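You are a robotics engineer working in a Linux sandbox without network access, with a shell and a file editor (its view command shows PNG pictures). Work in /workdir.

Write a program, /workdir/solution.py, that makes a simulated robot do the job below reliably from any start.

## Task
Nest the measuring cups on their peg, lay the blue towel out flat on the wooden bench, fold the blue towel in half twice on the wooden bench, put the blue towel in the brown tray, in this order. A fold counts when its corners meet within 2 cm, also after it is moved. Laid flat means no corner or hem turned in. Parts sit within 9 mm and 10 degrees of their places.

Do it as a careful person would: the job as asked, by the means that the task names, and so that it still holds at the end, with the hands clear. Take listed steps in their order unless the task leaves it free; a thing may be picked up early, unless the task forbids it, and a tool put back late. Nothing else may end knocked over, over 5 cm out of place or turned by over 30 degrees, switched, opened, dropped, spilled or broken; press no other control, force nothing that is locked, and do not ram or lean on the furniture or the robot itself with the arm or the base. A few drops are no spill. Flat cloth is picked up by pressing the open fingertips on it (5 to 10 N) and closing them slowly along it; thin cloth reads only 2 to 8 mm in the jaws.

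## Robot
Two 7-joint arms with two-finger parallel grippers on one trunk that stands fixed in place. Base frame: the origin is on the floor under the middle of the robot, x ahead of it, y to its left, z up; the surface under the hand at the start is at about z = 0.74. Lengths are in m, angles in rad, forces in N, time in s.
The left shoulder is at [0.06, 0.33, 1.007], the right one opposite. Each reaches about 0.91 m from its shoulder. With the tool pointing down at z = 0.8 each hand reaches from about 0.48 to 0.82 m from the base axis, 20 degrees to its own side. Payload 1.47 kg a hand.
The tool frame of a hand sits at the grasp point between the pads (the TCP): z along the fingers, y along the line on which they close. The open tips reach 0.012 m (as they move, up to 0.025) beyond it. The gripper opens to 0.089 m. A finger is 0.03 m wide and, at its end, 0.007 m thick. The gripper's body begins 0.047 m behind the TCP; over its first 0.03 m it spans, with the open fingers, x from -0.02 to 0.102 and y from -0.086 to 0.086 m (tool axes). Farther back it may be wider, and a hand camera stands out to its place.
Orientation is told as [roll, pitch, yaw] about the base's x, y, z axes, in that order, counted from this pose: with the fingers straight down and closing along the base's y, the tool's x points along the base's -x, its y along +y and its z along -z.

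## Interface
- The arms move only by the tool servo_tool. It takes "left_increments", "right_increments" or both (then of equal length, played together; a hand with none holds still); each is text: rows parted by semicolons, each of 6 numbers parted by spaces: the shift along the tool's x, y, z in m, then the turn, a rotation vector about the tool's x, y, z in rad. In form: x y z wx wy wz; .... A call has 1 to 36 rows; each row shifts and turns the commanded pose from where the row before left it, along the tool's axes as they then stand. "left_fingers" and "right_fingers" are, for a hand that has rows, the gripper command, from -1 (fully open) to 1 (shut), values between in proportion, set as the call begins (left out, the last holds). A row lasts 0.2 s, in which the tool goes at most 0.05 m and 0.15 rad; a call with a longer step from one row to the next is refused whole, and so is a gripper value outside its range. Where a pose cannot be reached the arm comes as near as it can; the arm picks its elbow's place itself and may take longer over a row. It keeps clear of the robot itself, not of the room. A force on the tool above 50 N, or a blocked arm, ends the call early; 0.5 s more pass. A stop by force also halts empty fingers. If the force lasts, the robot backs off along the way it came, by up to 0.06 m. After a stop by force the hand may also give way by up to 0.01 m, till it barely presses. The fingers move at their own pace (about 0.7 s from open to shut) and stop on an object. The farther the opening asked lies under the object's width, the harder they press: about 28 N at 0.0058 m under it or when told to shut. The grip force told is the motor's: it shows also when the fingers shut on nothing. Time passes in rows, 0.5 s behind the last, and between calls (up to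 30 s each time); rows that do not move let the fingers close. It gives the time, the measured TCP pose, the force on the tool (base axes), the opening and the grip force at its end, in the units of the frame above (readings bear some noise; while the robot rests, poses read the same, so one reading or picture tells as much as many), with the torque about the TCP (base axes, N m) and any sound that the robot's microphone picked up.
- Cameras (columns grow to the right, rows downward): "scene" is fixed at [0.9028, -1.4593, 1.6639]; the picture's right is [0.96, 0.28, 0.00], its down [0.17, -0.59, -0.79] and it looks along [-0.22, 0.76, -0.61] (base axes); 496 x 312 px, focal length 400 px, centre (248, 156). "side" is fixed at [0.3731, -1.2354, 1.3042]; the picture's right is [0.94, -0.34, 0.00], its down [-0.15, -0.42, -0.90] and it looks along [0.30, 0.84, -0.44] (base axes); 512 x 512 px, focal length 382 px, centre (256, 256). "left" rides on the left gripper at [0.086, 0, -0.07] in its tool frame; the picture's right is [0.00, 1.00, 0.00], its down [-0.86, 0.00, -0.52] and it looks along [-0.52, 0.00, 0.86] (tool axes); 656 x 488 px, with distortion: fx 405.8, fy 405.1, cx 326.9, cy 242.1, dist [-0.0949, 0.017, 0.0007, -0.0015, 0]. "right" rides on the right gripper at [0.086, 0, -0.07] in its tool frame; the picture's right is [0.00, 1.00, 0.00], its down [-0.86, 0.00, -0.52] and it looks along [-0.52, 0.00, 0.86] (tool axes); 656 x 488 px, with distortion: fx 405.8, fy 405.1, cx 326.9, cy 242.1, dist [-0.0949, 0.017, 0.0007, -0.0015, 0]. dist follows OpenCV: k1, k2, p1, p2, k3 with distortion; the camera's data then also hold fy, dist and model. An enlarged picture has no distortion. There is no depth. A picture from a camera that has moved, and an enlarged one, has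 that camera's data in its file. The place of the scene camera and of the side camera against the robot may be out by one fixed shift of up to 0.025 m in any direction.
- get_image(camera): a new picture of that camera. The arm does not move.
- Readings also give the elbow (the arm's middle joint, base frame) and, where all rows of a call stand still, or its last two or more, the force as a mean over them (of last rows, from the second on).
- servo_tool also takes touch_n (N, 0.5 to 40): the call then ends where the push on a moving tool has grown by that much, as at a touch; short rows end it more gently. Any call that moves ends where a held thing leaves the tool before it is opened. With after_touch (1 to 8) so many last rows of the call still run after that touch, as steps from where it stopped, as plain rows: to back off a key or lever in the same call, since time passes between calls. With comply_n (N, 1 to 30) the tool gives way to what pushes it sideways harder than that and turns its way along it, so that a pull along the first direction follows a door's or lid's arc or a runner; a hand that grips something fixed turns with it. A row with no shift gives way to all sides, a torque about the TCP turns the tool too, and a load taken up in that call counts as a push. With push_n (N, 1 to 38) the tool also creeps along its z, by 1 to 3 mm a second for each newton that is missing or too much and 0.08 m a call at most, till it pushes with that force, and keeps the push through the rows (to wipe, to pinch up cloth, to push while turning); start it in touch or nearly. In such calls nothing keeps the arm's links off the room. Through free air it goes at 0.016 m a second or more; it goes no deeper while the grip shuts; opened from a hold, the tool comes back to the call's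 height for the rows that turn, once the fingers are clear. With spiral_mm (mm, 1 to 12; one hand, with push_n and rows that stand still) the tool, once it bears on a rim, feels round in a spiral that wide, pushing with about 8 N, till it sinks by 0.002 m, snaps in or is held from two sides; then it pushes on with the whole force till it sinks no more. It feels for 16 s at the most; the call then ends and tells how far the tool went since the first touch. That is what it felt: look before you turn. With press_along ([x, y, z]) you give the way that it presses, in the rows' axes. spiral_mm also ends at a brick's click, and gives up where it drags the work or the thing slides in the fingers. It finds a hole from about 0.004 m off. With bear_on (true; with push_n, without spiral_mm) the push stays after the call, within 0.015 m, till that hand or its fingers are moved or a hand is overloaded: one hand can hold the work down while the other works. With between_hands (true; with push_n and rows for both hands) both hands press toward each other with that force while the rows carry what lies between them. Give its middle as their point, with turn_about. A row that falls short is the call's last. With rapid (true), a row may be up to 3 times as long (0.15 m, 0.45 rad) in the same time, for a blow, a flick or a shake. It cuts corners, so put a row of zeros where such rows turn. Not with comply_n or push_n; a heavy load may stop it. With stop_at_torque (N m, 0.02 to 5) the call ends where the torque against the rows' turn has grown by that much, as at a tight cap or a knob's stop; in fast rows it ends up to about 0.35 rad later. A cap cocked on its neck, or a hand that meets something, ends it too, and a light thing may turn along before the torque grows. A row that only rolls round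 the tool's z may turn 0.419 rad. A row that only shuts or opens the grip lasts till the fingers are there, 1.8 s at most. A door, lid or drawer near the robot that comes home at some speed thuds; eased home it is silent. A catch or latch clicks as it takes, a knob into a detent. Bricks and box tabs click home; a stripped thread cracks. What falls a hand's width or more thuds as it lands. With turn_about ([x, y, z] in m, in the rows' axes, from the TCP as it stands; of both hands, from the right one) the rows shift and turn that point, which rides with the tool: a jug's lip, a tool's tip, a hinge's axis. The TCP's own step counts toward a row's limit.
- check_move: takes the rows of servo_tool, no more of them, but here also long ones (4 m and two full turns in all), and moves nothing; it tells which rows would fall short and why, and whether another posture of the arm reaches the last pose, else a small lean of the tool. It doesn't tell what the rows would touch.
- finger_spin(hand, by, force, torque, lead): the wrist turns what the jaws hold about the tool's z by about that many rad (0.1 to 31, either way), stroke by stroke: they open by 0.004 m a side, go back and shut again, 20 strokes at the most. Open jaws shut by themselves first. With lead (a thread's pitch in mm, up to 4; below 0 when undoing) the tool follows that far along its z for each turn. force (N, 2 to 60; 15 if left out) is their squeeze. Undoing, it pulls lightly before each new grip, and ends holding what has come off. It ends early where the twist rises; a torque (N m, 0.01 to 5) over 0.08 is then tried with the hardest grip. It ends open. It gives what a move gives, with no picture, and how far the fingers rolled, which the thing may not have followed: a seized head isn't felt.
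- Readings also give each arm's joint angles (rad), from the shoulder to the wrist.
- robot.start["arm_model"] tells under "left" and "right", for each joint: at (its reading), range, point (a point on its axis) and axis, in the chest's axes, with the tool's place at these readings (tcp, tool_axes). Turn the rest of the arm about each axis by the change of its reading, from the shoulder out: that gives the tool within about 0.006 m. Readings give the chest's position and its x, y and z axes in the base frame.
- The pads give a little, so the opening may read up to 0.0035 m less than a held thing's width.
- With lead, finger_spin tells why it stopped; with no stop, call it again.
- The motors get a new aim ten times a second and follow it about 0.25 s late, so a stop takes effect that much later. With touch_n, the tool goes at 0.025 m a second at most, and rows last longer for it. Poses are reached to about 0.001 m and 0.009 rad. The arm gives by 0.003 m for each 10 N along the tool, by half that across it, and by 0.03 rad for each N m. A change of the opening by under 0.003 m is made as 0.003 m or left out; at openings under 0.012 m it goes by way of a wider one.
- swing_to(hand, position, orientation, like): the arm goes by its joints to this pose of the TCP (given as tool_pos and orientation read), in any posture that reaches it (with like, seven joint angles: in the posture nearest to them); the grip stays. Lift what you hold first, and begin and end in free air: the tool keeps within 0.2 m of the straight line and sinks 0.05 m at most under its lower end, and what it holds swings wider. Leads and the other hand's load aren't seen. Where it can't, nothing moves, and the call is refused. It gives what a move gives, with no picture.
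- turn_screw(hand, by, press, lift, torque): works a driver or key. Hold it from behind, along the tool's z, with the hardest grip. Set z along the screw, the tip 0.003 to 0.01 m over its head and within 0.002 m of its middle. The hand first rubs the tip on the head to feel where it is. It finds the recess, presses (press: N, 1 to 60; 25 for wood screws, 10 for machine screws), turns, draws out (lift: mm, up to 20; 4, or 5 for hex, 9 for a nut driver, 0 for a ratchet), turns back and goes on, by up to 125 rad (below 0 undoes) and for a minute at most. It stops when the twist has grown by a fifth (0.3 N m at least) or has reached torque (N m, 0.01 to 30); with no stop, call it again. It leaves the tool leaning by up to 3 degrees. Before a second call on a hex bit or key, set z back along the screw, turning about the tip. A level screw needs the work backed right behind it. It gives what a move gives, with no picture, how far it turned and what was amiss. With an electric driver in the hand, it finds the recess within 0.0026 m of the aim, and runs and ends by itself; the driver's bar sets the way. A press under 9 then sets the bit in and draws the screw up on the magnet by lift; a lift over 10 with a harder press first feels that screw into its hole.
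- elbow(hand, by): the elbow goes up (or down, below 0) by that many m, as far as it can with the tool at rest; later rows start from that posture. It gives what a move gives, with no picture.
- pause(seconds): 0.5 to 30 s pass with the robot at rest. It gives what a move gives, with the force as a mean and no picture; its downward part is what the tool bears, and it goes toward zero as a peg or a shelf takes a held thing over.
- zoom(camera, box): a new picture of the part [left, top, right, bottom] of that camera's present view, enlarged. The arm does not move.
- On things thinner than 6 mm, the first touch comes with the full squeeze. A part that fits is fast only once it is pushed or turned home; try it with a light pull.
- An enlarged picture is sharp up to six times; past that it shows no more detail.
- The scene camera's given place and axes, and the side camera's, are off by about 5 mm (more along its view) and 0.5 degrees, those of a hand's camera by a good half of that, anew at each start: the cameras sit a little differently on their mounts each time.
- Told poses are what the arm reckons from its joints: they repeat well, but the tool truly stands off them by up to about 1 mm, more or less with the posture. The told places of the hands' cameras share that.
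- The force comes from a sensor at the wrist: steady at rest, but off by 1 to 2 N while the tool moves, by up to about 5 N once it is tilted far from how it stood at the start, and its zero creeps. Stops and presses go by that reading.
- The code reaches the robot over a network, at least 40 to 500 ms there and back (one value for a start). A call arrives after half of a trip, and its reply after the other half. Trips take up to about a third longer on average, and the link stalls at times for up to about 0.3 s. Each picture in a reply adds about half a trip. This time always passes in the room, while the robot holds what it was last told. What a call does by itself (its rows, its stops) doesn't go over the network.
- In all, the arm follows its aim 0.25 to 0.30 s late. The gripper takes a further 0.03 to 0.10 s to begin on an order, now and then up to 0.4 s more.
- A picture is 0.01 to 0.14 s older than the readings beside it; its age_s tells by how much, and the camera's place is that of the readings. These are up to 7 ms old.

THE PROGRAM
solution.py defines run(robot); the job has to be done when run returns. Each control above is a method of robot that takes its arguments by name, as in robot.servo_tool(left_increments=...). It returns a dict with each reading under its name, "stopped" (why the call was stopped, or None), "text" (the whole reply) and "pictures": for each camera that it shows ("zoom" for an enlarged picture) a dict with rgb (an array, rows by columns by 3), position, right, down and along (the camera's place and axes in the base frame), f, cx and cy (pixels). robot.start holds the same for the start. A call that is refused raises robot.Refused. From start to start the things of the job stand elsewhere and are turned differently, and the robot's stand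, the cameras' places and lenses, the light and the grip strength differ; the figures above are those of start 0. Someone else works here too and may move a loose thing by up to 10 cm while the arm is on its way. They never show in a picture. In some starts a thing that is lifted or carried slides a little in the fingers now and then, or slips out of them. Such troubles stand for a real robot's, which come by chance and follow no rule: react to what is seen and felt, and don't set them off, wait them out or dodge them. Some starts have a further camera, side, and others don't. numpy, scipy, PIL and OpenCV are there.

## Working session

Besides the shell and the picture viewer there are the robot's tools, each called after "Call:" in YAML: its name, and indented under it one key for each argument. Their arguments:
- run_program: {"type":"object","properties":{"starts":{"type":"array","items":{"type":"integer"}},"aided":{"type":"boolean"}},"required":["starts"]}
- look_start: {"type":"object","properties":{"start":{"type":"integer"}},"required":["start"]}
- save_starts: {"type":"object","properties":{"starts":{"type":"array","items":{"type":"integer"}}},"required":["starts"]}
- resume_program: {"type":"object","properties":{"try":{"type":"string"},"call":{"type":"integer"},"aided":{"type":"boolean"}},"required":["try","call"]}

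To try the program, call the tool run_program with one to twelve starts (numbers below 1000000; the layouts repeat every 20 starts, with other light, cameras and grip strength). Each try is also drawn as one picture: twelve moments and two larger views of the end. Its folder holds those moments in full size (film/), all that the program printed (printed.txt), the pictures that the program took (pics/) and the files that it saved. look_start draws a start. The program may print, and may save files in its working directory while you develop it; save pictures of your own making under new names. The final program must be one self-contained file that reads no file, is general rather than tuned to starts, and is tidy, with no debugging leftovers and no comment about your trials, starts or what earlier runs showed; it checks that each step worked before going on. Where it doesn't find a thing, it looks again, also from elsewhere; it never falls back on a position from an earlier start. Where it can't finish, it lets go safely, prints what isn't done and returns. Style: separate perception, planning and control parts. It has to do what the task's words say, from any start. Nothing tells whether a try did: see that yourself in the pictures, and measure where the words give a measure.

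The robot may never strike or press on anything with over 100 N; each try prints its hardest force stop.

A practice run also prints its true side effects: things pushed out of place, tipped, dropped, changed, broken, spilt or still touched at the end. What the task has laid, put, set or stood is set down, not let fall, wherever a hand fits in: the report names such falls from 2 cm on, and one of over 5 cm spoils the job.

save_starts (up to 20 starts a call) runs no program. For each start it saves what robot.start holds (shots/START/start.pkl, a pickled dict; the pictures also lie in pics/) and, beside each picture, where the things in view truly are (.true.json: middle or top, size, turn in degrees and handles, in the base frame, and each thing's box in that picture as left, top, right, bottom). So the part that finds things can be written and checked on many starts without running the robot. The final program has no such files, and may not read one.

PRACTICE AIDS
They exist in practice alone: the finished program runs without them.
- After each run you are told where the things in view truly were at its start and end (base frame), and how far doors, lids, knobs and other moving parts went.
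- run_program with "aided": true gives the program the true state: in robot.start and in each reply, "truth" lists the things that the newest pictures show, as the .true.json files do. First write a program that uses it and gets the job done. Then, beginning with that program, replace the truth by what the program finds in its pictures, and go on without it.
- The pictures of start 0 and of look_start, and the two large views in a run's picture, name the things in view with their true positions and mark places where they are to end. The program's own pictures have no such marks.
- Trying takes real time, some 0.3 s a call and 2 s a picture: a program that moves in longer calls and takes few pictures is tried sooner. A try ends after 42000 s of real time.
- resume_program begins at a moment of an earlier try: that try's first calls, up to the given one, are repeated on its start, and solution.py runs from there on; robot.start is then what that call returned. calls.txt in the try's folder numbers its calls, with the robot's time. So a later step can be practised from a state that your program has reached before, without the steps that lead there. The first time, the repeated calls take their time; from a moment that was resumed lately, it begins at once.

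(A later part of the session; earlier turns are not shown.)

```bash
cd /workdir; cat src/70_toweljob*
```

```text
# ----------------------------------------------------------------------------
# Control: handling cloth
# ----------------------------------------------------------------------------
class ClothHands:
    """Looks at the towel, pinches it and carries it; held tells which hand has which pinch."""

    def __init__(self, arms, eyes, scene):
        self.arms, self.eyes, self.scene, self.models = arms, eyes, scene, arms.model
        self.held = {}

    def tips(self, hand):
        return self.arms.pose(hand).apply(SHUT_TIPS)

    def span(self):
        return float(np.linalg.norm(self.tips("left") - self.tips("right")))

    def view(self, target):
        """A view from over a point of the bench."""
        self.arms.lift(HANDS)
        self.arms.reach({"right": overhead(self.models["right"], target), "left": rest_pose("left")},
                        {hand: FULL_OPENING for hand in HANDS})
        view = self.eyes.look("right")
        view.hide(self.scene.parts)
        return view

    def look(self, target):
        """A map of the towel about a point, from a second place too if a part is out of sight."""
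        views = [self.view(target)]
        towel = TowelMap(views, self.scene)
        if towel.found and len(towel.hidden()) > 60:
            towel = TowelMap(views + [self.view((towel.hidden().mean(0) + towel.middle) / 2)], self.scene)
        record(self, towel)  # DBG
        return towel

    def has(self, hand):
        return hand in self.held and self.arms.opening(hand) > 0.0007

    def holds(self):
        return all(self.has(hand) for hand in self.held)

    def is_clean(self, hand):
        """Whether the jaws hold a plain ridge; a thinner or a bunched one may slip out."""
        return 0.0018 < self.arms.opening(hand) < 0.008

    def hover(self, pinches):
        """Brings the open fingertips low over the cloth; False if the hands do not get there."""
        goals = {hand: rest_pose(hand) for hand in ("right", "left")}
        goals.update({pinch.hand: pinch.pose.moved(0.11 * UP) for pinch in pinches})
        return self.arms.reach(goals, {pinch.hand: pinch.opening for pinch in pinches})

    def set_on(self, pinches, push):
        """Presses the open fingertips on the cloth."""
        self.arms.follow({pinch.hand: [pinch.pose.moved(0.04 * UP)] for pinch in pinches}, speed=0.12,
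                         openings={pinch.hand: pinch.opening for pinch in pinches})
        self.arms.follow({pinch.hand: [pinch.pose.moved(0.007 * UP)] for pinch in pinches}, speed=0.06)
        self.arms.grip({pinch.hand: pinch.opening for pinch in pinches}, rows=4, push_n=push)
        self.held.update({pinch.hand: pinch for pinch in pinches})

    def gather(self, pinches):
        """Presses the open fingertips on the cloth and shuts them slowly along it."""
        self.set_on(pinches, 8)
        for opening in (0.037, 0.028, 0.019, 0.012):
            self.arms.grip({pinch.hand: opening for pinch in pinches}, push_n=8)
        self.arms.grip({pinch.hand: 0.0 for pinch in pinches}, rows=3, push_n=3)

    def pinch(self, pinches):
        """Pinches the cloth with one hand or two; True if every hand has some."""
        if not self.hover(pinches):
            log('  not reached')  # DBG
            return False
        self.gather(pinches)
        self.arms.shift({pinch.hand: 0.012 * UP for pinch in pinches}, speed=0.1)
        log('  PINCH', {pinch.hand: self.arms.opening(pinch.hand) for pinch in pinches}, [self.arms.state[pinch.hand + '_gripper_force'] for pinch in pinches])  # DBG
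        return self.holds()

    def lower(self, height, shift=(0.0, 0.0), **options):
        """Brings the hands that hold down to this height over the bench."""
        return self.arms.shift({hand: at_height(shift, min(BENCH_Z + height - self.tips(hand)[2], 0.0)) for hand in self.held}, **options)

    def let_go(self, opening=0.035):
        """Opens the hands that hold and lifts them; what they hold up is set down first."""
        if self.held:
            if max(self.tips(hand)[2] for hand in self.held) > BENCH_Z + 0.06:
                self.lower(0.11)
                self.lower(0.02, touch_n=4)
            self.arms.grip({hand: opening for hand in self.held})
            self.arms.lift(self.held)
        self.held = {}

    def set_down(self):
        """Lets go over the bench, so that nothing can slide into the gap."""
        short = max([self.scene.edge - self.tips(hand)[0] for hand in self.held], default=0.0)
        if short > 0:
            self.arms.shift({hand: np.array([short + 0.08, 0.0, 0.01]) for hand in self.held}, speed=0.1)
        self.let_go()

    def run_through(self, stations, **options):
        """Carries the cloth through these poses, on past a stop where it slips from a hand; True if they get there."""
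        def distance(station):
            return max(self.arms.pose(hand).distance_to(pose) for hand, pose in station.items())

        for _ in range(3):
            self.arms.follow({hand: [station[hand] for station in stations] for hand in stations[0]}, **options)
            if "left the tool" not in (self.arms.state["stopped"] or ""):
                break
            stations = stations[stations.index(min(stations, key=distance)) + 1:] or stations[-1:]
        return distance(stations[-1]) < 0.04

    def stretch(self, longest):
        """Draws the towel taut between the hands; gives the span."""
        apart = unit(self.tips("left") - self.tips("right"))
        self.arms.shift({hand: SIDE[hand] * apart * (longest - self.span()) / 2 for hand in HANDS}, speed=0.025, touch_n=3)
        log('  SPAN', round(self.span(), 3), 'of', round(longest, 3), self.arms.force('left'), self.arms.force('right'))  # DBG
        self.arms.robot.towel()  # DBG
        return self.span()


# ----------------------------------------------------------------------------
# Control: laying the towel flat
# ----------------------------------------------------------------------------
class Spreading:
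    """Lifts the towel by two spots of an edge and lays it down the lane; each go shows more, the last a whole hem."""

    def __init__(self, hands):
        self.hands, self.arms, self.scene, self.models = hands, hands.arms, hands.scene, hands.models
        self.missed = []  # the spots at which pinches have got nothing since the towel was last laid
        self.hems = []  # the hems that are still to be smoothed: True for the far one
        self.retries = 0  # how often it has been taken up again though it lay spread

    def is_done(self, towel):
        slack = np.clip(0.002 * (self.retries - 3), 0.0, 0.01)
        return not self.hems and towel.quad.is_flat(slack) and self.scene.tray.gap(towel.outline).min() > 0

    def step(self, towel):
        """One go at the towel."""
        if self.hems and (towel.quad.has_far_hem() if self.hems[0] else towel.quad.is_flat(0.01)):
            return self.smooth(towel.quad, self.hems.pop(0))
        wish = ("far", "near", "edge")[self.retries % 3] if towel.is_spread else "near"
        self.hems, self.retries = [], self.retries + towel.is_spread
        t = time.time()  # DBG
        plan = len(self.missed) < 6 and plan_spread(self.models, self.scene, towel, self.missed, wish)
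        tell_plan(self, towel, plan, time.time() - t)  # DBG
        if plan:
            self.spread(*plan, towel.is_spread)
        else:
            self.trail(towel)
        self.hands.set_down()

    def take(self, pinches):
        """Pinches the cloth and notes where that fails."""
        taken = self.hands.pinch(pinches)
        self.missed = [] if taken else self.missed + [pinch.hold.spot for pinch in pinches if not self.hands.has(pinch.hand)]
        return taken

    def trail(self, towel):
        """Hangs the towel from one hand and draws it out in the lane."""
        holds = [ClothHold(point + (FLAP + PINCH / 2) * way, normal(way), way) for point, way in towel.tips]
        holds += [ClothHold(towel.middle, normal(way), way) for way in np.eye(2)]
        holds.sort(key=lambda hold: sum(np.linalg.norm(hold.spot - spot) < 0.025 for spot in self.missed))
        pinch = next((pinch for hold in holds for hand in (HANDS if hold.spot[1] > -0.05 else HANDS[::-1])
                      for pinch in pinches(self.models[hand], hand, self.scene, hold)), None)
        log('ACTION trail', pinch and truth_of(self.hands, pinch.hold.spot))  # DBG
        if pinch and self.take([pinch]):
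            way = [{pinch.hand: holding_pose(self.models[pinch.hand], *point, (0.0, -SIDE[pinch.hand]))}
                   for point in plan_trail(self.scene)]
            self.arms.shift({pinch.hand: 0.2 * UP})
            self.arms.travel(way[0])
            self.arms.pause(1.0)
            self.hands.run_through(way[1:], speed=0.2)

    def spread(self, pair, lift, was_spread):
        """Hangs the towel from two pinches and lays it down.

        A hem is let go beyond the bench's edge, which later wipes it flat, if enough cloth lies on the bench to bear it.
        """
        hands, inset = self.hands, FLAP + PINCH / 2
        if not (self.take(pair) and hands.run_through(lift)):
            return
        span = hands.stretch(TOWEL_WIDTH - 2 * INSET * is_hem(pair)) - 0.002 if hands.holds() else hands.span()
        span = min(span, self.scene.lane_width - 0.07)
        bed = plan_bed(self.scene, pair, span)
        body, depth = trails_away(pair) * bed.axes[0], bed.size[0]
        if is_hem(pair) and hands.holds():
            way = plan_laying(self.models, pair, span, bed, bed.middle + 0.21 * body, self.scene.over_gap, -0.5 * body)
            far_half = Rectangle(self.scene.in_lane(0.36), 0.0, (0.28, LANE))
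            if hands.run_through(way, speed=0.2) and (was_spread and hands.holds()
                                                      or stripes_area(hands.eyes.overview(), far_half) > 0.004):
                self.hems = [True, False]
                hands.let_go()
        elif hands.run_through(plan_laying(self.models, pair, span, bed, bed.middle + (depth / 2 + 0.03) * body,
                                           bed.middle - (depth / 2 - inset) * body), speed=0.2):
            hands.lower(0.004, (FLAP + 0.006) * body, speed=0.06)
            self.arms.grip({hand: 0.0 for hand in HANDS}, rows=2, push_n=6)
            self.arms.shift({hand: at_height(-(FLAP + 0.012) * body, 0.0) for hand in HANDS}, speed=0.06, push_n=6)

    def smooth(self, quad, far):
        """Strokes both corners of a hem flat and draws them into place under the fingertips."""
        arms, shut = self.arms, {hand: 0.0 for hand in HANDS}
        moves = plan_smoothing(self.models, self.scene, quad, far)
        log('ACTION smooth', 'far' if far else 'near', [np.round(m[2][:2] * 1000) for m in moves.values()])  # DBG
        if arms.reach({hand: pose.moved(0.09 * UP - 0.035 * out) for hand, (pose, out, _) in moves.items()}, shut):
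            arms.follow({hand: [pose.moved(0.03 * UP - 0.035 * out), pose.moved(0.007 * UP - 0.035 * out), pose.moved(0.007 * UP)]
                         for hand, (pose, out, _) in moves.items()}, speed=0.1)
            arms.grip(shut, rows=5, push_n=5)
            arms.shift({hand: shift for hand, (_, _, shift) in moves.items()}, speed=0.05, push_n=5)
        self.arms.lift(HANDS)


# ----------------------------------------------------------------------------
# Control: folding the towel and putting it away
# ----------------------------------------------------------------------------
class Folding:
    """Folds the towel by lifting it along its middle and laying it down doubled; then draws it into the tray."""

    def __init__(self, hands):
        self.hands, self.arms, self.scene, self.models = hands, hands.arms, hands.scene, hands.models

    @staticmethod
    def pair(ends, insets, sides, openings):
        """Pinches at both ends of a line, the left hand's first."""
        line = unit(ends[1] - ends[0])
        return [Pinch(hand, ClothHold(end + SIDE[hand] * inset * line, SIDE[hand] * line, normal(line)), side, opening)
                for hand, end, inset, side, opening in zip(HANDS, ends, insets, sides, openings)]

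    def first(self, quad):
        """Folds the flat towel; like the next steps, it gives the place where the towel should then lie."""
        log('ACTION fold1')  # DBG
        pair = self.pair(quad.middles[[0, 2]], (INSET, INSET), (1, 1), (PINCH, PINCH))
        if self.hands.pinch(pair) and all(self.hands.is_clean(hand) for hand in HANDS):
            self.lay(pair, TOWEL_LENGTH / 2, 0.055)
        self.hands.set_down()
        return self.scene.in_lane(0.055 + TOWEL_LENGTH / 4)

    def second(self, quad):
        """Lifts the first fold at its middle, which raises both layers into a ridge that the other hand clasps."""
        hands, arms = self.hands, self.arms
        log('ACTION fold2')  # DBG
        closed, loose = pair = self.pair(quad.middles[[3, 1]], (INSET, 0.03), (-1, 1), (PINCH, 0.085))
        if hands.hover(pair):
            arms.follow({pinch.hand: [pinch.pose.moved(0.05 * UP)] for pinch in pair}, speed=0.12)
            measure(hands, pair, 'before')  # DBG
            if any(self.gather(closed) for _ in range(2)):
                arms.shift({closed.hand: at_height(0.018 * closed.hold.along, 0.08)}, speed=0.1)
                shot(hands, 'tent', ['right'])  # DBG
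                measure(hands, pair, 'tent')  # DBG
                if any(self.clasp(loose, height) for height in (0.007, 0.012, 0.017)) and hands.holds():
                    shot(hands, 'both', ['right'])  # DBG
                    measure(hands, pair, 'both')  # DBG
                    self.lay(pair, TOWEL_WIDTH / 2, 0.14)
        hands.set_down()
        return self.scene.in_lane(0.14 + TOWEL_WIDTH / 4)

    def gather(self, pinch):
        if pinch.hand in self.hands.held:
            self.arms.grip({pinch.hand: pinch.opening})
        self.hands.gather([pinch])
        log('  CLOSED', self.arms.opening(pinch.hand))  # DBG
        return self.hands.is_clean(pinch.hand)

    def clasp(self, pinch, height):
        """Shuts the fingers on a standing ridge, with their tips so high over the bench."""
        self.arms.move(pinch.hand, tips_pose(pinch.hold.spot, height, pinch.side * pinch.hold.along), pinch.opening, speed=0.1)
        self.hands.held[pinch.hand] = pinch
        for opening, rows in ((0.05, 1), (0.02, 1), (0.0, 2)):
            self.arms.grip({pinch.hand: opening}, rows=rows)
        log('  CLASP', self.arms.opening(pinch.hand))  # DBG
        return self.hands.is_clean(pinch.hand)

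    def lay(self, pair, length, tail):
        """Lifts the pinched towel and lays it down doubled, so long, with its ends so far from the bench's edge."""
        hands, way = self.hands, self.scene.bed.axes[0]
        drop, span = length - PINCH / 2, hands.span() - 0.003
        middle, across = (pair[0].hold.spot + pair[1].hold.spot) / 2, heading(pair[1].hold.along)
        stations = plan_doubling(self.models, self.scene, pair, span, drop, tail + drop)
        lift = [station(self.models, pair, middle, height, span, across) for height in (0.09, drop + 0.04)]
        halfway = station(self.models, pair, (middle + self.scene.over_gap) / 2, drop + 0.04, span, (across + np.pi / 2) / 2, -0.2 * way)
        if hands.run_through(lift, speed=0.12) and hands.holds() and hands.run_through([halfway, stations[0]], speed=0.12):
            self.arms.pause(1.0)
            peek(hands, 'hang')  # DBG
            if hands.holds() and hands.run_through(stations[1:], speed=0.1):
                peek(hands, 'laid')  # DBG
                self.arms.grip({hand: 0.04 for hand in HANDS})
                self.arms.shift({hand: at_height(0.035 * way, 0.01) for hand in HANDS}, speed=0.08)
                hands.let_go(0.04)

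    def put_away(self, quad):
        """Scoops up the middle of the last fold and draws the towel after it into the tray."""
        hands, arms, tray = self.hands, self.arms, self.scene.tray
        edge = unit(quad.corners[0] - quad.corners[3])
        way = -normal(edge)
        pinch = Pinch("right", ClothHold(quad.middles[3] - 0.0075 * way, edge, -way), 1, 0.045, -0.22 * way)
        log('ACTION carry', pinch.hold.spot, way)  # DBG
        if hands.hover([pinch]):
            hands.set_on([pinch], 5)
            for opening, rows in ((0.03, 1), (0.016, 1), (0.0, 3)):
                shift = at_height(-np.cos(pinch.lean) * way * (arms.opening("right") - opening) / 2, 0.0)
                arms.follow({"right": [arms.aim["right"].moved(shift)] * rows}, openings={"right": opening}, push_n=5)
            arms.shift({"right": 0.02 * UP}, speed=0.1)
            log('  SCOOP', arms.opening('right'))  # DBG
            shot(hands, 'scooped', ['right'])  # DBG
            if hands.is_clean("right"):
                hands.run_through([{"right": pinch.carried(self.models["right"], xy, height, angle + np.pi / 2, -0.3 * direction(angle))}
                                   for xy, height, angle in plan_drag(hands.tips("right")[:2], way, tray)], speed=0.08)
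                peek(hands, 'dragged')  # DBG
                arms.grip({"right": 0.03})
                arms.shift({"right": at_height(-0.012 * tray.axes[1], 0.015)}, speed=0.08)
        hands.let_go(0.03)
        return tray.middle


class TowelJob:
    """Takes the towel through its steps and looks at each result; where one has gone wrong it begins anew."""

    ATTEMPTS, GOES = 5, 30
    TRAY_SEARCH = [(0.45, -0.45), (0.65, -0.35), (0.35, -0.25), (0.5, -0.65)]

    def __init__(self, hands):
        self.hands, self.arms, self.scene = hands, hands.arms, hands.scene
        self.folding = Folding(hands)
        self.done = 0  # how many of the four steps stand
        self.shoved = 0.0  # how far the tray has been pushed to the left

    def run(self):
        for attempt in range(self.ATTEMPTS):
            self.clear_lane()
            log('ATTEMPT', attempt, 'lane %.3f width %.3f' % (self.scene.lane, self.scene.lane_width), self.scene.bed.middle, self.scene.bed.angle)  # DBG
            self.attempt(0.001 * attempt ** 2)
            if self.done in (0, 4):
                break
        if self.shoved:
            self.shove(-self.shoved)

    def attempt(self, slack):
        """Goes through the steps as far as they work; one that leaves the towel's shape as it was is tried again."""
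        steps = [self.folding.first, self.folding.second, self.put_away]
        towel, failures = self.lay_flat(), 0
        self.done = int(towel is not None)
        while towel and self.done < 4 and failures < 3:
            FOLDED[0] = self.done  # DBG
            towel = self.find(steps[self.done - 1](towel.quad))
            if towel: check(self, towel, self.stage(towel, slack))  # DBG
            stage = self.stage(towel, slack) if towel else 0
            if stage == self.done + 1:
                self.done += 1
            elif stage == self.done:
                failures += 1
            else:
                break

    def stage(self, towel, slack):
        """How many steps the towel's shape shows to be done, with so much slack in the measures."""
        quad = towel.quad
        if quad.is_quarter(slack + 0.004, turned=True) and self.scene.tray.gap(towel.outline).max() < 0:
            return 4
        return 3 if quad.is_quarter(slack) else 2 if quad.is_half(slack) else 1 if quad.is_flat(slack) else 0

    def lay_flat(self):
        """The map of the towel once it lies flat, or None."""
        spreading = Spreading(self.hands)
        FOLDED[0] = 0  # DBG
        for _ in range(self.GOES):
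            towel = self.find(self.scene.bed.middle)
            if towel and towel.is_spread: corner_errors(self.arms.robot, towel.quad)  # DBG
            if not towel or spreading.is_done(towel):
                return towel
            spreading.step(towel)
        return None

    def put_away(self, quad):
        return self.folding.put_away(quad) if self.find_tray() else quad.corners.mean(0)

    def find(self, target):
        """A map of the towel, which is sought about this point first; None if it is nowhere on the bench."""
        for place in [target, self.scene.bed.middle, self.scene.tray.middle, (0.7, self.scene.lane), (0.35, self.scene.lane)]:
            towel = self.hands.look(np.asarray(place))
            if towel.found:
                return towel
        return None

    def find_tray(self):
        tray = self.hands.eyes.seek("right", find_tray, [self.scene.tray.middle] + self.TRAY_SEARCH)
        if tray:
            log('TRAY', tray.middle, round(tray.angle, 3), tray_truth(self.arms.robot))  # DBG
            self.scene.note_tray(tray)
        return tray is not None

    def clear_lane(self):
        """Pushes the tray aside for the while if the lane is too narrow."""
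        for _ in range(2):
            if self.scene.lane_width < LANE - 0.012:
                before = self.scene.tray.middle[1]
                self.shove(self.scene.lane_width - LANE - 0.015)
                self.find_tray()
                self.shoved += self.scene.tray.middle[1] - before

    def shove(self, by):
        start, end = plan_shove(self.arms.model["right"], self.scene.tray, by)
        log('ACTION shove', by)  # DBG
        if self.arms.reach({"right": start.moved(0.1 * UP)}, {"right": FULL_OPENING}):
            self.arms.move("right", start.moved(0.035 * UP))
            if self.arms.move("right", start, touch_n=5):
                self.arms.move("right", end, touch_n=15)
                self.arms.move("right", self.arms.aim["right"].toward(start, 0.1))
        self.arms.lift(["right"])
```

```bash
cd /workdir; cat src/40_plan.py src/44_plan_towel.py
```

```text
# ----------------------------------------------------------------------------
# Planning: reach
# ----------------------------------------------------------------------------
class Kinematics:
    """Forward and inverse kinematics of one arm, from the model that the robot tells."""

    def __init__(self, start, hand):
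        model = start["arm_model"][hand]
        chest = np.array(start["chest position"])
        self.side = SIDE[hand]
        self.zero = np.array(model["at"])
        self.limits = np.array(model["range"])
        self.points = np.array(model["point"]) + chest
        self.axes = np.array([unit(a) for a in model["axis"]])
        self.tool = Pose(np.array(model["tcp"]) + chest, np.array(model["tool_axes"]).T)
        self.shoulder = self.points[0]

    def forward(self, joints):
        """The tool's pose, and each joint's place and axis."""
        rot, shift, points, axes = np.eye(3), np.zeros(3), [], []
        for point, axis, angle in zip(self.points, self.axes, joints - self.zero):
            points.append(rot @ point + shift)
            axes.append(rot @ axis)
            step = turn(axis * angle)
            shift = shift + rot @ (point - step @ point)
            rot = rot @ step
        return Pose(shift, rot) * self.tool, np.array(points), np.array(axes)

    def balls(self, joints):
        """The middles of a chain of balls that stands for the arm, from the shoulder to the flange."""
        tool, points, _ = self.forward(joints)
        chain = [points[0], points[2], points[3], points[4], points[6] - 0.09 * tool.axes[:, 2], points[6]]
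        return np.concatenate([np.linspace(a, b, int(np.linalg.norm(b - a) / 0.05) + 2)[1:]
                               for a, b in zip(chain[:-1], chain[1:])])

    def solve(self, pose, seed):
        joints = np.array(seed, float)
        for _ in range(30):
            tool, points, joint_axes = self.forward(joints)
            error = pose.offset_from(tool) * [1, 1, 1, 0.3, 0.3, 0.3]
            if np.linalg.norm(error) < 5e-4:
                return joints
            jacobian = np.r_[np.cross(joint_axes, tool.place - points).T, 0.3 * joint_axes.T]
            step = jacobian.T @ np.linalg.solve(jacobian @ jacobian.T + 1e-4 * np.eye(6), error)
            joints = joints + step * min(1.0, 0.4 / np.abs(step).max())
            joints[:6] = np.clip(joints[:6], self.limits[:6, 0] + 0.05, self.limits[:6, 1] - 0.05)
        return None

    def azimuth(self, place):
        return heading(place[:2] - self.shoulder[:2])

    def posture(self, pose):
        """Joint angles with the elbow up and the last joint unwound, or None out of reach."""
        seed = np.array([-self.side * self.azimuth(pose.apply([0, 0, -0.25])), 0.2, 0.0, 1.8, 0.0, 1.2, 0.0])
        seed[6] = -self.side * heading(self.forward(seed)[0].axes.T @ pose.axes[:, 0])
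        joints = self.solve(pose, seed)
        if joints is not None:
            joints[6] = wrap(joints[6])
        return joints

    def strain(self, pose, wrist=True):
        """How awkward a pose is for the elbow and the wrist: under 1 is well in reach, infinite is out of it."""
        joints = self.posture(pose)
        if joints is None:
            return np.inf
        return max(wrist * abs(joints[6]) / 2.75, (1.5 - joints[3]) / 0.85, (joints[3] - 1.5) / 1.54)

    def is_twisted(self, joints):
        """Whether the arm has wound itself far from its natural posture."""
        return abs(joints[2]) > 1.2 and abs(joints[1]) > 0.25 or abs(joints[0]) > 2.2

    def route(self, joints, start, goal):
        """Poses along the straight way to a goal, turning the way that keeps the wrist off its stop."""
        def along(share):
            return Pose(start.place + share * (goal.place - start.place),
                        turn(share * swing) @ start.axes @ turn([0, 0, share * roll]))

        cross = np.cross(start.axes[:, 2], goal.axes[:, 2])
        swing = unit(cross) * np.arctan2(np.linalg.norm(cross), start.axes[:, 2] @ goal.axes[:, 2])
        roll = heading((turn(swing) @ start.axes).T @ goal.axes[:, 0])
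        wrist = joints[6]
        for natural in filter(lambda found: found is not None, (self.posture(along(share)) for share in np.linspace(0, 1, 5))):
            wrist += wrap(natural[6] - wrist)
        roll -= self.side * (wrap(wrist) - wrist)
        return [along(share) for share in np.linspace(0, 1, 7)[1:]]


def viewpoint(axes, target, distance):
    """The pose with these axes from which the hand's camera sees a target clear above the fingers."""
    return Pose(target - distance * axes @ CAMERA.axes @ unit([0, -0.17, 1]) - axes @ CAMERA.place, axes)


def plan_view(model, target, distance, around=0.0, lean=0.0):
    """A viewpoint with the camera turned so far around from the far side, leaning outward as reach demands."""
    azimuth = model.azimuth(target)
    for tried in np.arange(lean, 1.25, 0.1):
        pose = viewpoint(tool_axes(azimuth + np.pi + around, tried * direction(azimuth)), target, distance)
        if model.strain(pose) < 0.95:
            return pose
    return viewpoint(tool_axes(azimuth + np.pi, 0.4 * direction(azimuth)), target, distance)


def rest_pose(hand):
    return Pose([0.36, 0.40 * SIDE[hand], 1.08], tool_axes(np.pi))


def clearance(models, poses):
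    """The gap between the two arms with their hands at these poses."""
    def balls(hand):
        joints = models[hand].posture(poses[hand])
        arm = models[hand].balls(joints) if joints is not None else np.zeros((0, 3))
        return np.r_[np.c_[arm, np.full(len(arm), 0.05)], np.c_[poses[hand].apply(HAND_BALLS[:, :3]), HAND_BALLS[:, 3]]]

    left, right = balls("left")[:, None], balls("right")[None]
    return (np.linalg.norm((left - right)[..., :3], axis=-1) - left[..., 3] - right[..., 3]).min()


def plan_turns(models, joints, now, goals):
    """Steps that take the hands to their goals together, in turn or by way of their rest; None if they would meet."""
    def least_gap(steps):
        poses, gaps = dict(now), [0.04]
        for step in steps:
            for stage in zip(*(models[hand].route(joints[hand], poses[hand], goal) for hand, goal in step.items())):
                poses.update(zip(step, stage))
                gaps.append(clearance(models, poses))
        return min(gaps)

    in_turn = [{hand: goal} for hand, goal in goals.items()]
    best = (-np.inf, None)
    for steps in ([goals], in_turn, in_turn[::-1], [{hand: rest_pose(hand) for hand in goals}, goals]):
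        gap = least_gap(steps)
        if gap > best[0] + 0.005:
            best = gap, steps
        if gap > 0.03:
            break
    return best[1] if best[0] > min(0.005, clearance(models, now) - 0.003) else None


# ----------------------------------------------------------------------------
# Planning: the towel
# ----------------------------------------------------------------------------
PINCH = 0.046  # the jaws gather so much cloth
FLAP = 0.022  # and so much is left beyond them at an edge
INSET = 0.02  # the jaws' middle lies so far from the cloth's edge at their side
HANG = 0.52  # the height from which the towel hangs clear of the bench
STAND_FRONT = 0.16  # between the robot's stand and the bench is a gap, into which cloth can hang
LANE = 0.4  # the width that the towel and the hands need between the tray and the cups
SHUT_TIPS = np.array([0.0, 0.0, tip_reach(0.0)])


class Scene:
    """What stands around the towel, and the free lane between the tray and the cups."""

    def __init__(self, edge, tray, board, cups):
        self.edge, self.board, self.cups = edge, board, cups
        self.parts = [part for cup in cups for part in cup.parts()]
        self.beside = np.concatenate([board.border()] + [(part[::3, None] + circle(0.015, 0.0, count=4)).reshape(-1, 3)[:, :2]
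                                                         for part in self.parts])
        self.note_tray(tray)

    def note_tray(self, tray):
        """Keeps the tray's place, and lays out the lane and in it the bed on which the towel is to lie."""
        self.tray, self.obstacles = tray, np.r_[tray.border(), self.beside]
        right, left = tray.corners()[:, 1].max(), self.beside[:, 1].min()
        self.lane, self.lane_width = (left + right) / 2, left - right
        self.bed = self.place(Rectangle((self.edge + 0.04 + TOWEL_LENGTH / 2, self.lane + 0.04), 0.0,
                                        (TOWEL_LENGTH + 0.04, TOWEL_WIDTH)), np.linspace(-0.1, 0.1, 9))
        self.over_gap = self.in_lane(max(-0.05, STAND_FRONT + 0.018 - self.edge))

    def in_lane(self, distance):
        """The point of the bed's middle line that lies so far from the bench's edge."""
        return self.bed.at([(self.edge - self.bed.middle[0]) / self.bed.axes[0, 0] + distance, 0.0])

    def may_be_cloth(self, xy):
        return (xy[..., 0] > self.edge) & (self.board.gap(xy) > 0.004)

    def floor(self, xy):
        """The height over the bench of what bears the cloth at this point."""
        return TRAY_FLOOR * (self.tray.gap(xy) < 0) + BOARD_THICK * (self.board.gap(xy) < 0)

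    def room(self, points):
        """The least gap between these points and the tray's rim, the board and the cups."""
        rim = np.maximum(np.abs(self.tray.gap(points) + 0.003) - 0.006, points[:, 2] - BENCH_Z - TRAY_HEIGHT)
        board = np.maximum(self.board.gap(points), points[:, 2] - BENCH_Z - BOARD_THICK)
        return min(gaps.min() for gaps in [rim, board] + [cup_gap(cup, points) - 0.01 for cup in self.cups])

    def place(self, wish, angles):
        """The rectangle to the left or right of the wished one, at one of these headings, that has room around it."""
        def cost(place):
            room = place.gap(self.obstacles).min()
            return (8 * max(0.035 - room, 0) + 20 * max(0.012 - room, 0)
                    + 0.2 * (abs(place.middle[1] - wish.middle[1]) + abs(place.angle - wish.angle)))

        return min((Rectangle(wish.middle + [0.0, shift], angle, wish.size)
                    for shift, angle in product(np.arange(-0.15, 0.15, 0.005), angles)), key=cost)


def overhead(model, target, distance=0.58):
    """A viewpoint over a point of the bench from which the picture runs along the lane."""
    across = np.array([0.0, -model.side])
    for lean in np.arange(0.0, 0.9, 0.1):
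        axes = tool_axes(heading(-across), 0.37 * across + lean * direction(model.azimuth(target)))
        pose = viewpoint(axes, at_height(target, BENCH_Z), distance * (1 - 0.15 * lean))
        if model.strain(pose) < 0.95:
            break
    return pose


def tips_pose(xy, height, camera, lean=(0.0, 0.0), opening=0.0):
    """The pose with the middle of the fingertips so high over a point of the bench and the camera to that side."""
    axes = tool_axes(heading(-np.asarray(camera)), lean)
    return Pose(at_height(xy, BENCH_Z + height) - tip_reach(opening) * axes[:, 2], axes)


def holding_pose(model, xy, height, camera, lean=np.zeros(2)):
    """The like pose of shut fingertips, which leans in or out from the wished lean as reach demands."""
    outward = direction(model.azimuth(xy))
    near = np.linalg.norm(xy - 0.25 * lean - model.shoulder[:2]) < 0.32 and height < 0.26
    for more in np.linspace(0.0, -0.6, 13) if near else np.linspace(0.0, 1.0, 21):
        pose = tips_pose(xy, height, camera, lean + more * outward)
        if model.strain(pose, wrist=False) < 0.96:
            break
    return pose


class ClothHold:
    """A spot at which the cloth is gathered into a ridge that runs on along, toward the other hand.

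    The cloth lies inward of the ridge. At a corner, depth is the length of the corner's other edge.
    """

    def __init__(self, spot, along, inward, depth=0.0):
        self.spot, self.along, self.inward, self.depth = spot, along, inward, depth

    def pads(self):
        """Points under both fingertips."""
        return self.spot + box((-0.008, 0.008), (-0.025, 0.025), (0,))[:, :2] @ [self.along, self.inward]


class Pinch:
    """A hand's grip on a hold, with its camera along the ridge (side 1) or against it (-1)."""

    def __init__(self, hand, hold, side, opening=PINCH, lean=np.zeros(2), height=0.0):
        self.hand, self.hold, self.side, self.opening, self.lean = hand, hold, side, opening, np.linalg.norm(lean)
        self.pose = tips_pose(hold.spot, height + 0.015 * self.lean, side * hold.along, lean, opening)

    def carried(self, model, xy, height, along, lean=np.zeros(2)):
        """The hand's pose when it holds the cloth there, with the ridge at this heading."""
        return holding_pose(model, np.asarray(xy), height, self.side * direction(along), lean)

    def face(self):
        """1 if the cloth must trail away from the robot to lie with the same face up as it was pinched, else -1."""
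        return SIDE[self.hand] * np.sign(self.hold.inward @ normal(self.hold.along))


def corner_hold(place, along, inward, depth):
    return ClothHold(place + (FLAP + PINCH / 2) * inward + INSET * along, along, inward, depth)


def edge_holds(run, sense, farthest):
    """Holds on a traced outline, each with its drawback: the longer and straighter the way to it, the better."""
    for distance in np.arange(farthest, 0.17, -0.03):
        end = np.argmax(np.linalg.norm(run[:-8] - run[0], axis=1) > distance)
        if end:
            bend = np.abs((run[:end + 8] - run[0]) @ normal(unit(run[end] - run[0]))).max()
            along = unit(run[end - 12] - run[end + 7])
            inward = -sense * normal(along)
            yield 12 * max(bend - 0.008, 0.0) - distance, ClothHold(run[end] + (FLAP + PINCH / 2) * inward, along, inward)


def hold_pairs(towel):
    """The pairs of holds by which the towel may be spread, each with its drawback, the most promising first.

    Two corners of a hem lay it flat. A corner and a spot on one of its edges bring the other edge to light.
    """
    pairs = []
    for pair in (towel.quad.hems() if towel.is_spread else []) + list(hem_pairs(towel.corners)):
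        gaps = [corner.gap for corner in pair]
        deeper = np.clip(1.5 * (max(gaps) - 0.016), 0.0, 0.022)
        pairs.append((8 * sum(gaps) - 1.0,
                      [corner_hold(corner.at(deeper, 0.0), corner.along, corner.inward, TOWEL_LENGTH) for corner in pair]))
    for corner in towel.corners:
        for run, sense in towel.traces(corner.place):
            on_hem = (run[20] - run[0]) @ (corner.along - corner.inward) > 0
            first = (corner_hold(corner.place, corner.along, corner.inward, TOWEL_LENGTH) if on_hem else
                     corner_hold(corner.place, corner.inward, corner.along, TOWEL_WIDTH))
            pairs += [(drawback + 0.35 * on_hem + 8 * corner.gap, [first, second])
                      for drawback, second in edge_holds(run, sense, 0.3 if on_hem else 0.27)]
    for rank, (point, _) in enumerate(towel.tips[:5]):
        for run, sense in towel.traces(point):
            along = unit(run[25] - run[0])
            first = ClothHold(point + 0.025 * along + 0.035 * sense * normal(along), along, sense * normal(along))
            pairs += [(drawback + 0.8 + 0.05 * rank, [first, second]) for drawback, second in edge_holds(run, sense, 0.3)]
    off_cloth = [sum(1 - towel.covers(hold.pads()).mean() for hold in pair) for _, pair in pairs]
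    return sorted(((drawback + 1.5 * off, pair) for (drawback, pair), off in zip(pairs, off_cloth)), key=lambda entry: entry[0])


def pinches(model, hand, scene, hold):
    """The ways in which a hand can take a hold, the easiest first."""
    outward, options = hold.along * np.sign(hold.along @ direction(model.azimuth(hold.spot))), []
    for side in (1, -1):
        for lean in (0.0, 0.07, 0.15, -0.15, 0.3, -0.3):
            pinch = Pinch(hand, hold, side, PINCH, lean * outward, scene.floor(hold.spot))
            strain = model.strain(pinch.pose)
            if strain < 0.99:
                tips = pinch.pose.apply([[0, 0.03, 0], [0, -0.03, 0]])
                points = pinch.pose.moved(0.004 * UP).apply(hand_points(PINCH))
                if scene.room(points) > 0.002 and tips[:, 0].min() > scene.edge - 0.005:
                    options.append((max(strain, 0.6) + 2 * abs(lean), pinch))
                break
    return [pinch for _, pinch in sorted(options, key=lambda option: option[0])]


def station(models, pair, xy, height, span, across, lean=np.zeros(2)):
    """Poses for two hands that hold an edge straight across a point, the left hand at that heading from it."""
    return {pinch.hand: pinch.carried(models[pinch.hand], xy + SIDE[pinch.hand] * span / 2 * direction(across), height,
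                                      heading(-SIDE[pinch.hand] * direction(across)), lean) for pinch in pair}


def trails_away(pair):
    """1 if the cloth is to trail from the hands away from the robot, -1 if toward it."""
    return 1 if is_hem(pair) or sum(pinch.face() * (1 + pinch.hold.depth) for pinch in pair) > 0 else -1


def is_hem(pair):
    return all(pinch.hold.depth for pinch in pair)


def plan_bed(scene, pair, span):
    """Where the cloth is laid; if one corner is held, so that both hands reach the edge which comes to light."""
    if is_hem(pair):
        return Rectangle(scene.bed.middle, scene.bed.angle, (TOWEL_LENGTH, TOWEL_WIDTH))
    angle = float(np.clip(3 * scene.lane - 0.05, -0.45, -0.15)) * (pair[1].hold.depth > 0)
    depth = min(max([TOWEL_WIDTH] + [pinch.hold.depth for pinch in pair]), 0.38)
    return scene.place(Rectangle((0.335 + 0.45 * depth, scene.lane), angle, (depth, span + 0.1)), [angle])


def plan_hoist(models, scene, pair):
    """Poses by which two pinches are lifted and brought across the lane with no twist in the edge; None if too tight."""
    left, right = (pinch.hold.spot for pinch in pair)
    middle, span, across = (left + right) / 2, np.linalg.norm(left - right), heading(left - right)
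    goal = np.array([0.55 if trails_away(pair) > 0 else 0.38, scene.bed.middle[1]])
    swing = wrap(heading(scene.bed.axes[1]) - across)
    stations, wrists = [{pinch.hand: pinch.pose for pinch in pair}], []
    for share, rise in ((0.0, 0.22), (0.3, 0.45), (0.65, 0.75), (1.0, 1.0)):
        line = direction(across + share * swing) * (span - share * max(span - 0.26, 0.0))
        stations.append({})
        for pinch in pair:
            side, along = SIDE[pinch.hand], heading(pinch.hold.along)
            along += share * (swing + wrap(heading(side * (right - left)) - along))
            stations[-1][pinch.hand] = pinch.carried(models[pinch.hand], middle + share * (goal - middle) + side * line / 2,
                                                     rise * HANG, along)
    for poses in stations:
        if clearance(models, poses) < 0.012 or max(models[hand].strain(poses[hand]) for hand in HANDS) > 1.0:
            return None
        wrists.append([models[hand].posture(poses[hand])[6] for hand in HANDS])
    return stations[1:] if np.abs(np.diff(wrists, axis=0)).max() < np.pi else None


def plan_pair(models, scene, holds):
    """Pinches for the left and the right hand on two holds and the poses by which they lift them; or None."""
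    for left, right in sorted((holds, holds[::-1]), key=lambda pair: pair[1].spot[1] - pair[0].spot[1]):
        if left.spot[1] > right.spot[1] - 0.08:
            for pair in product(pinches(models["left"], "left", scene, left), pinches(models["right"], "right", scene, right)):
                lift = plan_hoist(models, scene, pair)
                if lift:
                    return pair, lift
    return None


def plan_spread(models, scene, towel, missed, wish):
    """The best plan for a pair of holds, or None. Pinches that lean or lie where others have missed are less sure.

    The wish is for the "near" hem, for the "far" one, which turns the towel over, or for an "edge", which turns it round.
    """
    best, least = None, np.inf
    for drawback, holds in hold_pairs(towel)[:30]:
        drawback += 1.5 * (wish == "edge" and all(hold.depth for hold in holds))
        drawback += 0.5 * sum(np.linalg.norm(hold.spot - spot) < 0.025 for hold in holds for spot in missed)
        plan = drawback < least and plan_pair(models, scene, holds)
        if plan:
            far = sum(pinch.face() for pinch in plan[0]) < 0
            cost = drawback + sum(pinch.lean for pinch in plan[0]) + 0.5 * (is_hem(plan[0]) and far != (wish == "far"))
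            if cost < least:
                best, least = plan, cost
    if best: best[0][0].cost = least  # DBG
    return best


def plan_laying(models, pair, span, bed, start, end, lean=np.zeros(2)):
    """Poses by which hanging cloth is laid down in a bed; it first touches at a flat slant."""
    drop, across = bed.size[0] - FLAP - PINCH / 2, heading(bed.axes[1])
    for start in np.linspace(start, bed.middle, 12):
        stations = [station(models, pair, start + along * (end - start), height, span, across, along ** 3 * lean)
                    for along, height in ((0.0, HANG - 0.03), (0.06, drop), (0.3, 0.8 * drop), (0.7, 0.35 * drop), (1.0, 0.03))]
        if all(models[hand].strain(poses[hand], wrist=False) < 1.0 for poses in stations[:3] for hand in HANDS):
            break
    return stations


def plan_smoothing(models, scene, quad, far):
    """For each hand, the pose in which it presses its corner of the far or the near hem, and how it draws it from there.

    The far hem is drawn till the whole towel is on the bench; the near one is only set square.
    """
    way = unit(quad.middles[3] - quad.middles[1])
    hem, outward = (quad.middles[3], way) if far else (quad.middles[1], -way)
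    pull = scene.edge + 0.04 + TOWEL_LENGTH - hem[0] if far else 0.005
    moves = {}
    for hand, k in zip(HANDS, (0, 3) if far else (1, 2)):
        aside = SIDE[hand] * normal(way)
        spot = quad.corners[k] - (0.01 + max(quad.gaps[k] - 0.018, 0.0)) * (outward + 1.2 * aside)
        shift = hem + pull * outward + min(TOWEL_WIDTH, quad.sides[1 + 2 * far] + 0.04) / 2 * aside - quad.corners[k]
        end = holding_pose(models[hand], spot + shift, 0.0, -aside)
        moves[hand] = (end.moved(at_height(-shift, 0.0)), at_height(outward + 0.6 * aside, 0.0), at_height(shift, 0.0))
    return moves


def plan_trail(scene):
    """Points and heights along which one hand draws the hanging towel out in the lane."""
    return [(np.array([x, scene.lane]), height) for x, height in ((0.3, 0.56), (0.33, 0.5), (0.48, 0.36), (0.72, 0.05))]


def plan_doubling(models, scene, pair, span, drop, end):
    """Poses by which doubled cloth is let down into the gap and drawn over the bench's edge, which wipes its ends flat."""
    way, square = scene.bed.axes[0], np.pi / 2
    return [station(models, pair, point, height, span, across, -lean * way) for point, height, across, lean in (
        (scene.over_gap, drop + 0.04, square, 0.45), (scene.over_gap, 0.05, square, 0.45),
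        (scene.in_lane(0.05), 0.04, square, 0.4), (scene.in_lane(end - 0.03), 0.03, square + scene.bed.angle, 0.35),
        (scene.in_lane(end), 0.014, square + scene.bed.angle, 0.35))]


def plan_drag(spot, way, tray):
    """Points, heights and headings by which the folded towel is turned and drawn, fold first, over the rim into the tray."""
    into, pivot = -tray.axes[1], spot - 0.12 * way
    path = [(pivot + 0.12 * direction(angle), 0.035, angle)
            for angle in heading(way) + np.linspace(0.0, wrap(heading(into) - heading(way)), 7)[1:]]
    start, end = path[-1][0], tray.middle + (TOWEL_WIDTH / 4 - 0.02) * into
    lead, t = np.linalg.norm(end - start) / 3 * into, np.linspace(0, 1, 11)[1:, None]
    points = np.hstack([(1 - t) ** 3, 3 * t * (1 - t) ** 2, 3 * t * t * (1 - t), t ** 3]) @ [start, start + 0.3 * lead, end - 1.6 * lead, end]
    path += [(point, 0.0, heading(into)) for point in points]
    past_rim = [tray.size[1] / 2 - tray.local(point)[1] for point, _, _ in path]
    heights = np.interp(past_rim, (-0.14, -0.06, 0.03, 0.12, past_rim[-1]), (0.035, 0.085, 0.085, 0.045, 0.024))
    return [(point, height, angle) for (point, _, angle), height in zip(path, heights)]


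def plan_shove(model, tray, by):
    """Poses of the open fingertips before the tray's right wall and after they have pushed it so far to the left."""
    way = np.sign(by) * tray.axes[1]
    touch = tray.at([0.0, 0.003 - tray.size[1] / 2]) - 0.018 * way
    ways = [[tips_pose(xy, 0.017, side * way, opening=FULL_OPENING) for xy in (touch - 0.02 * way, touch + [0.0, by])]
            for side in (1, -1)]
    return min(ways, key=lambda poses: max(model.strain(pose) for pose in poses))
```

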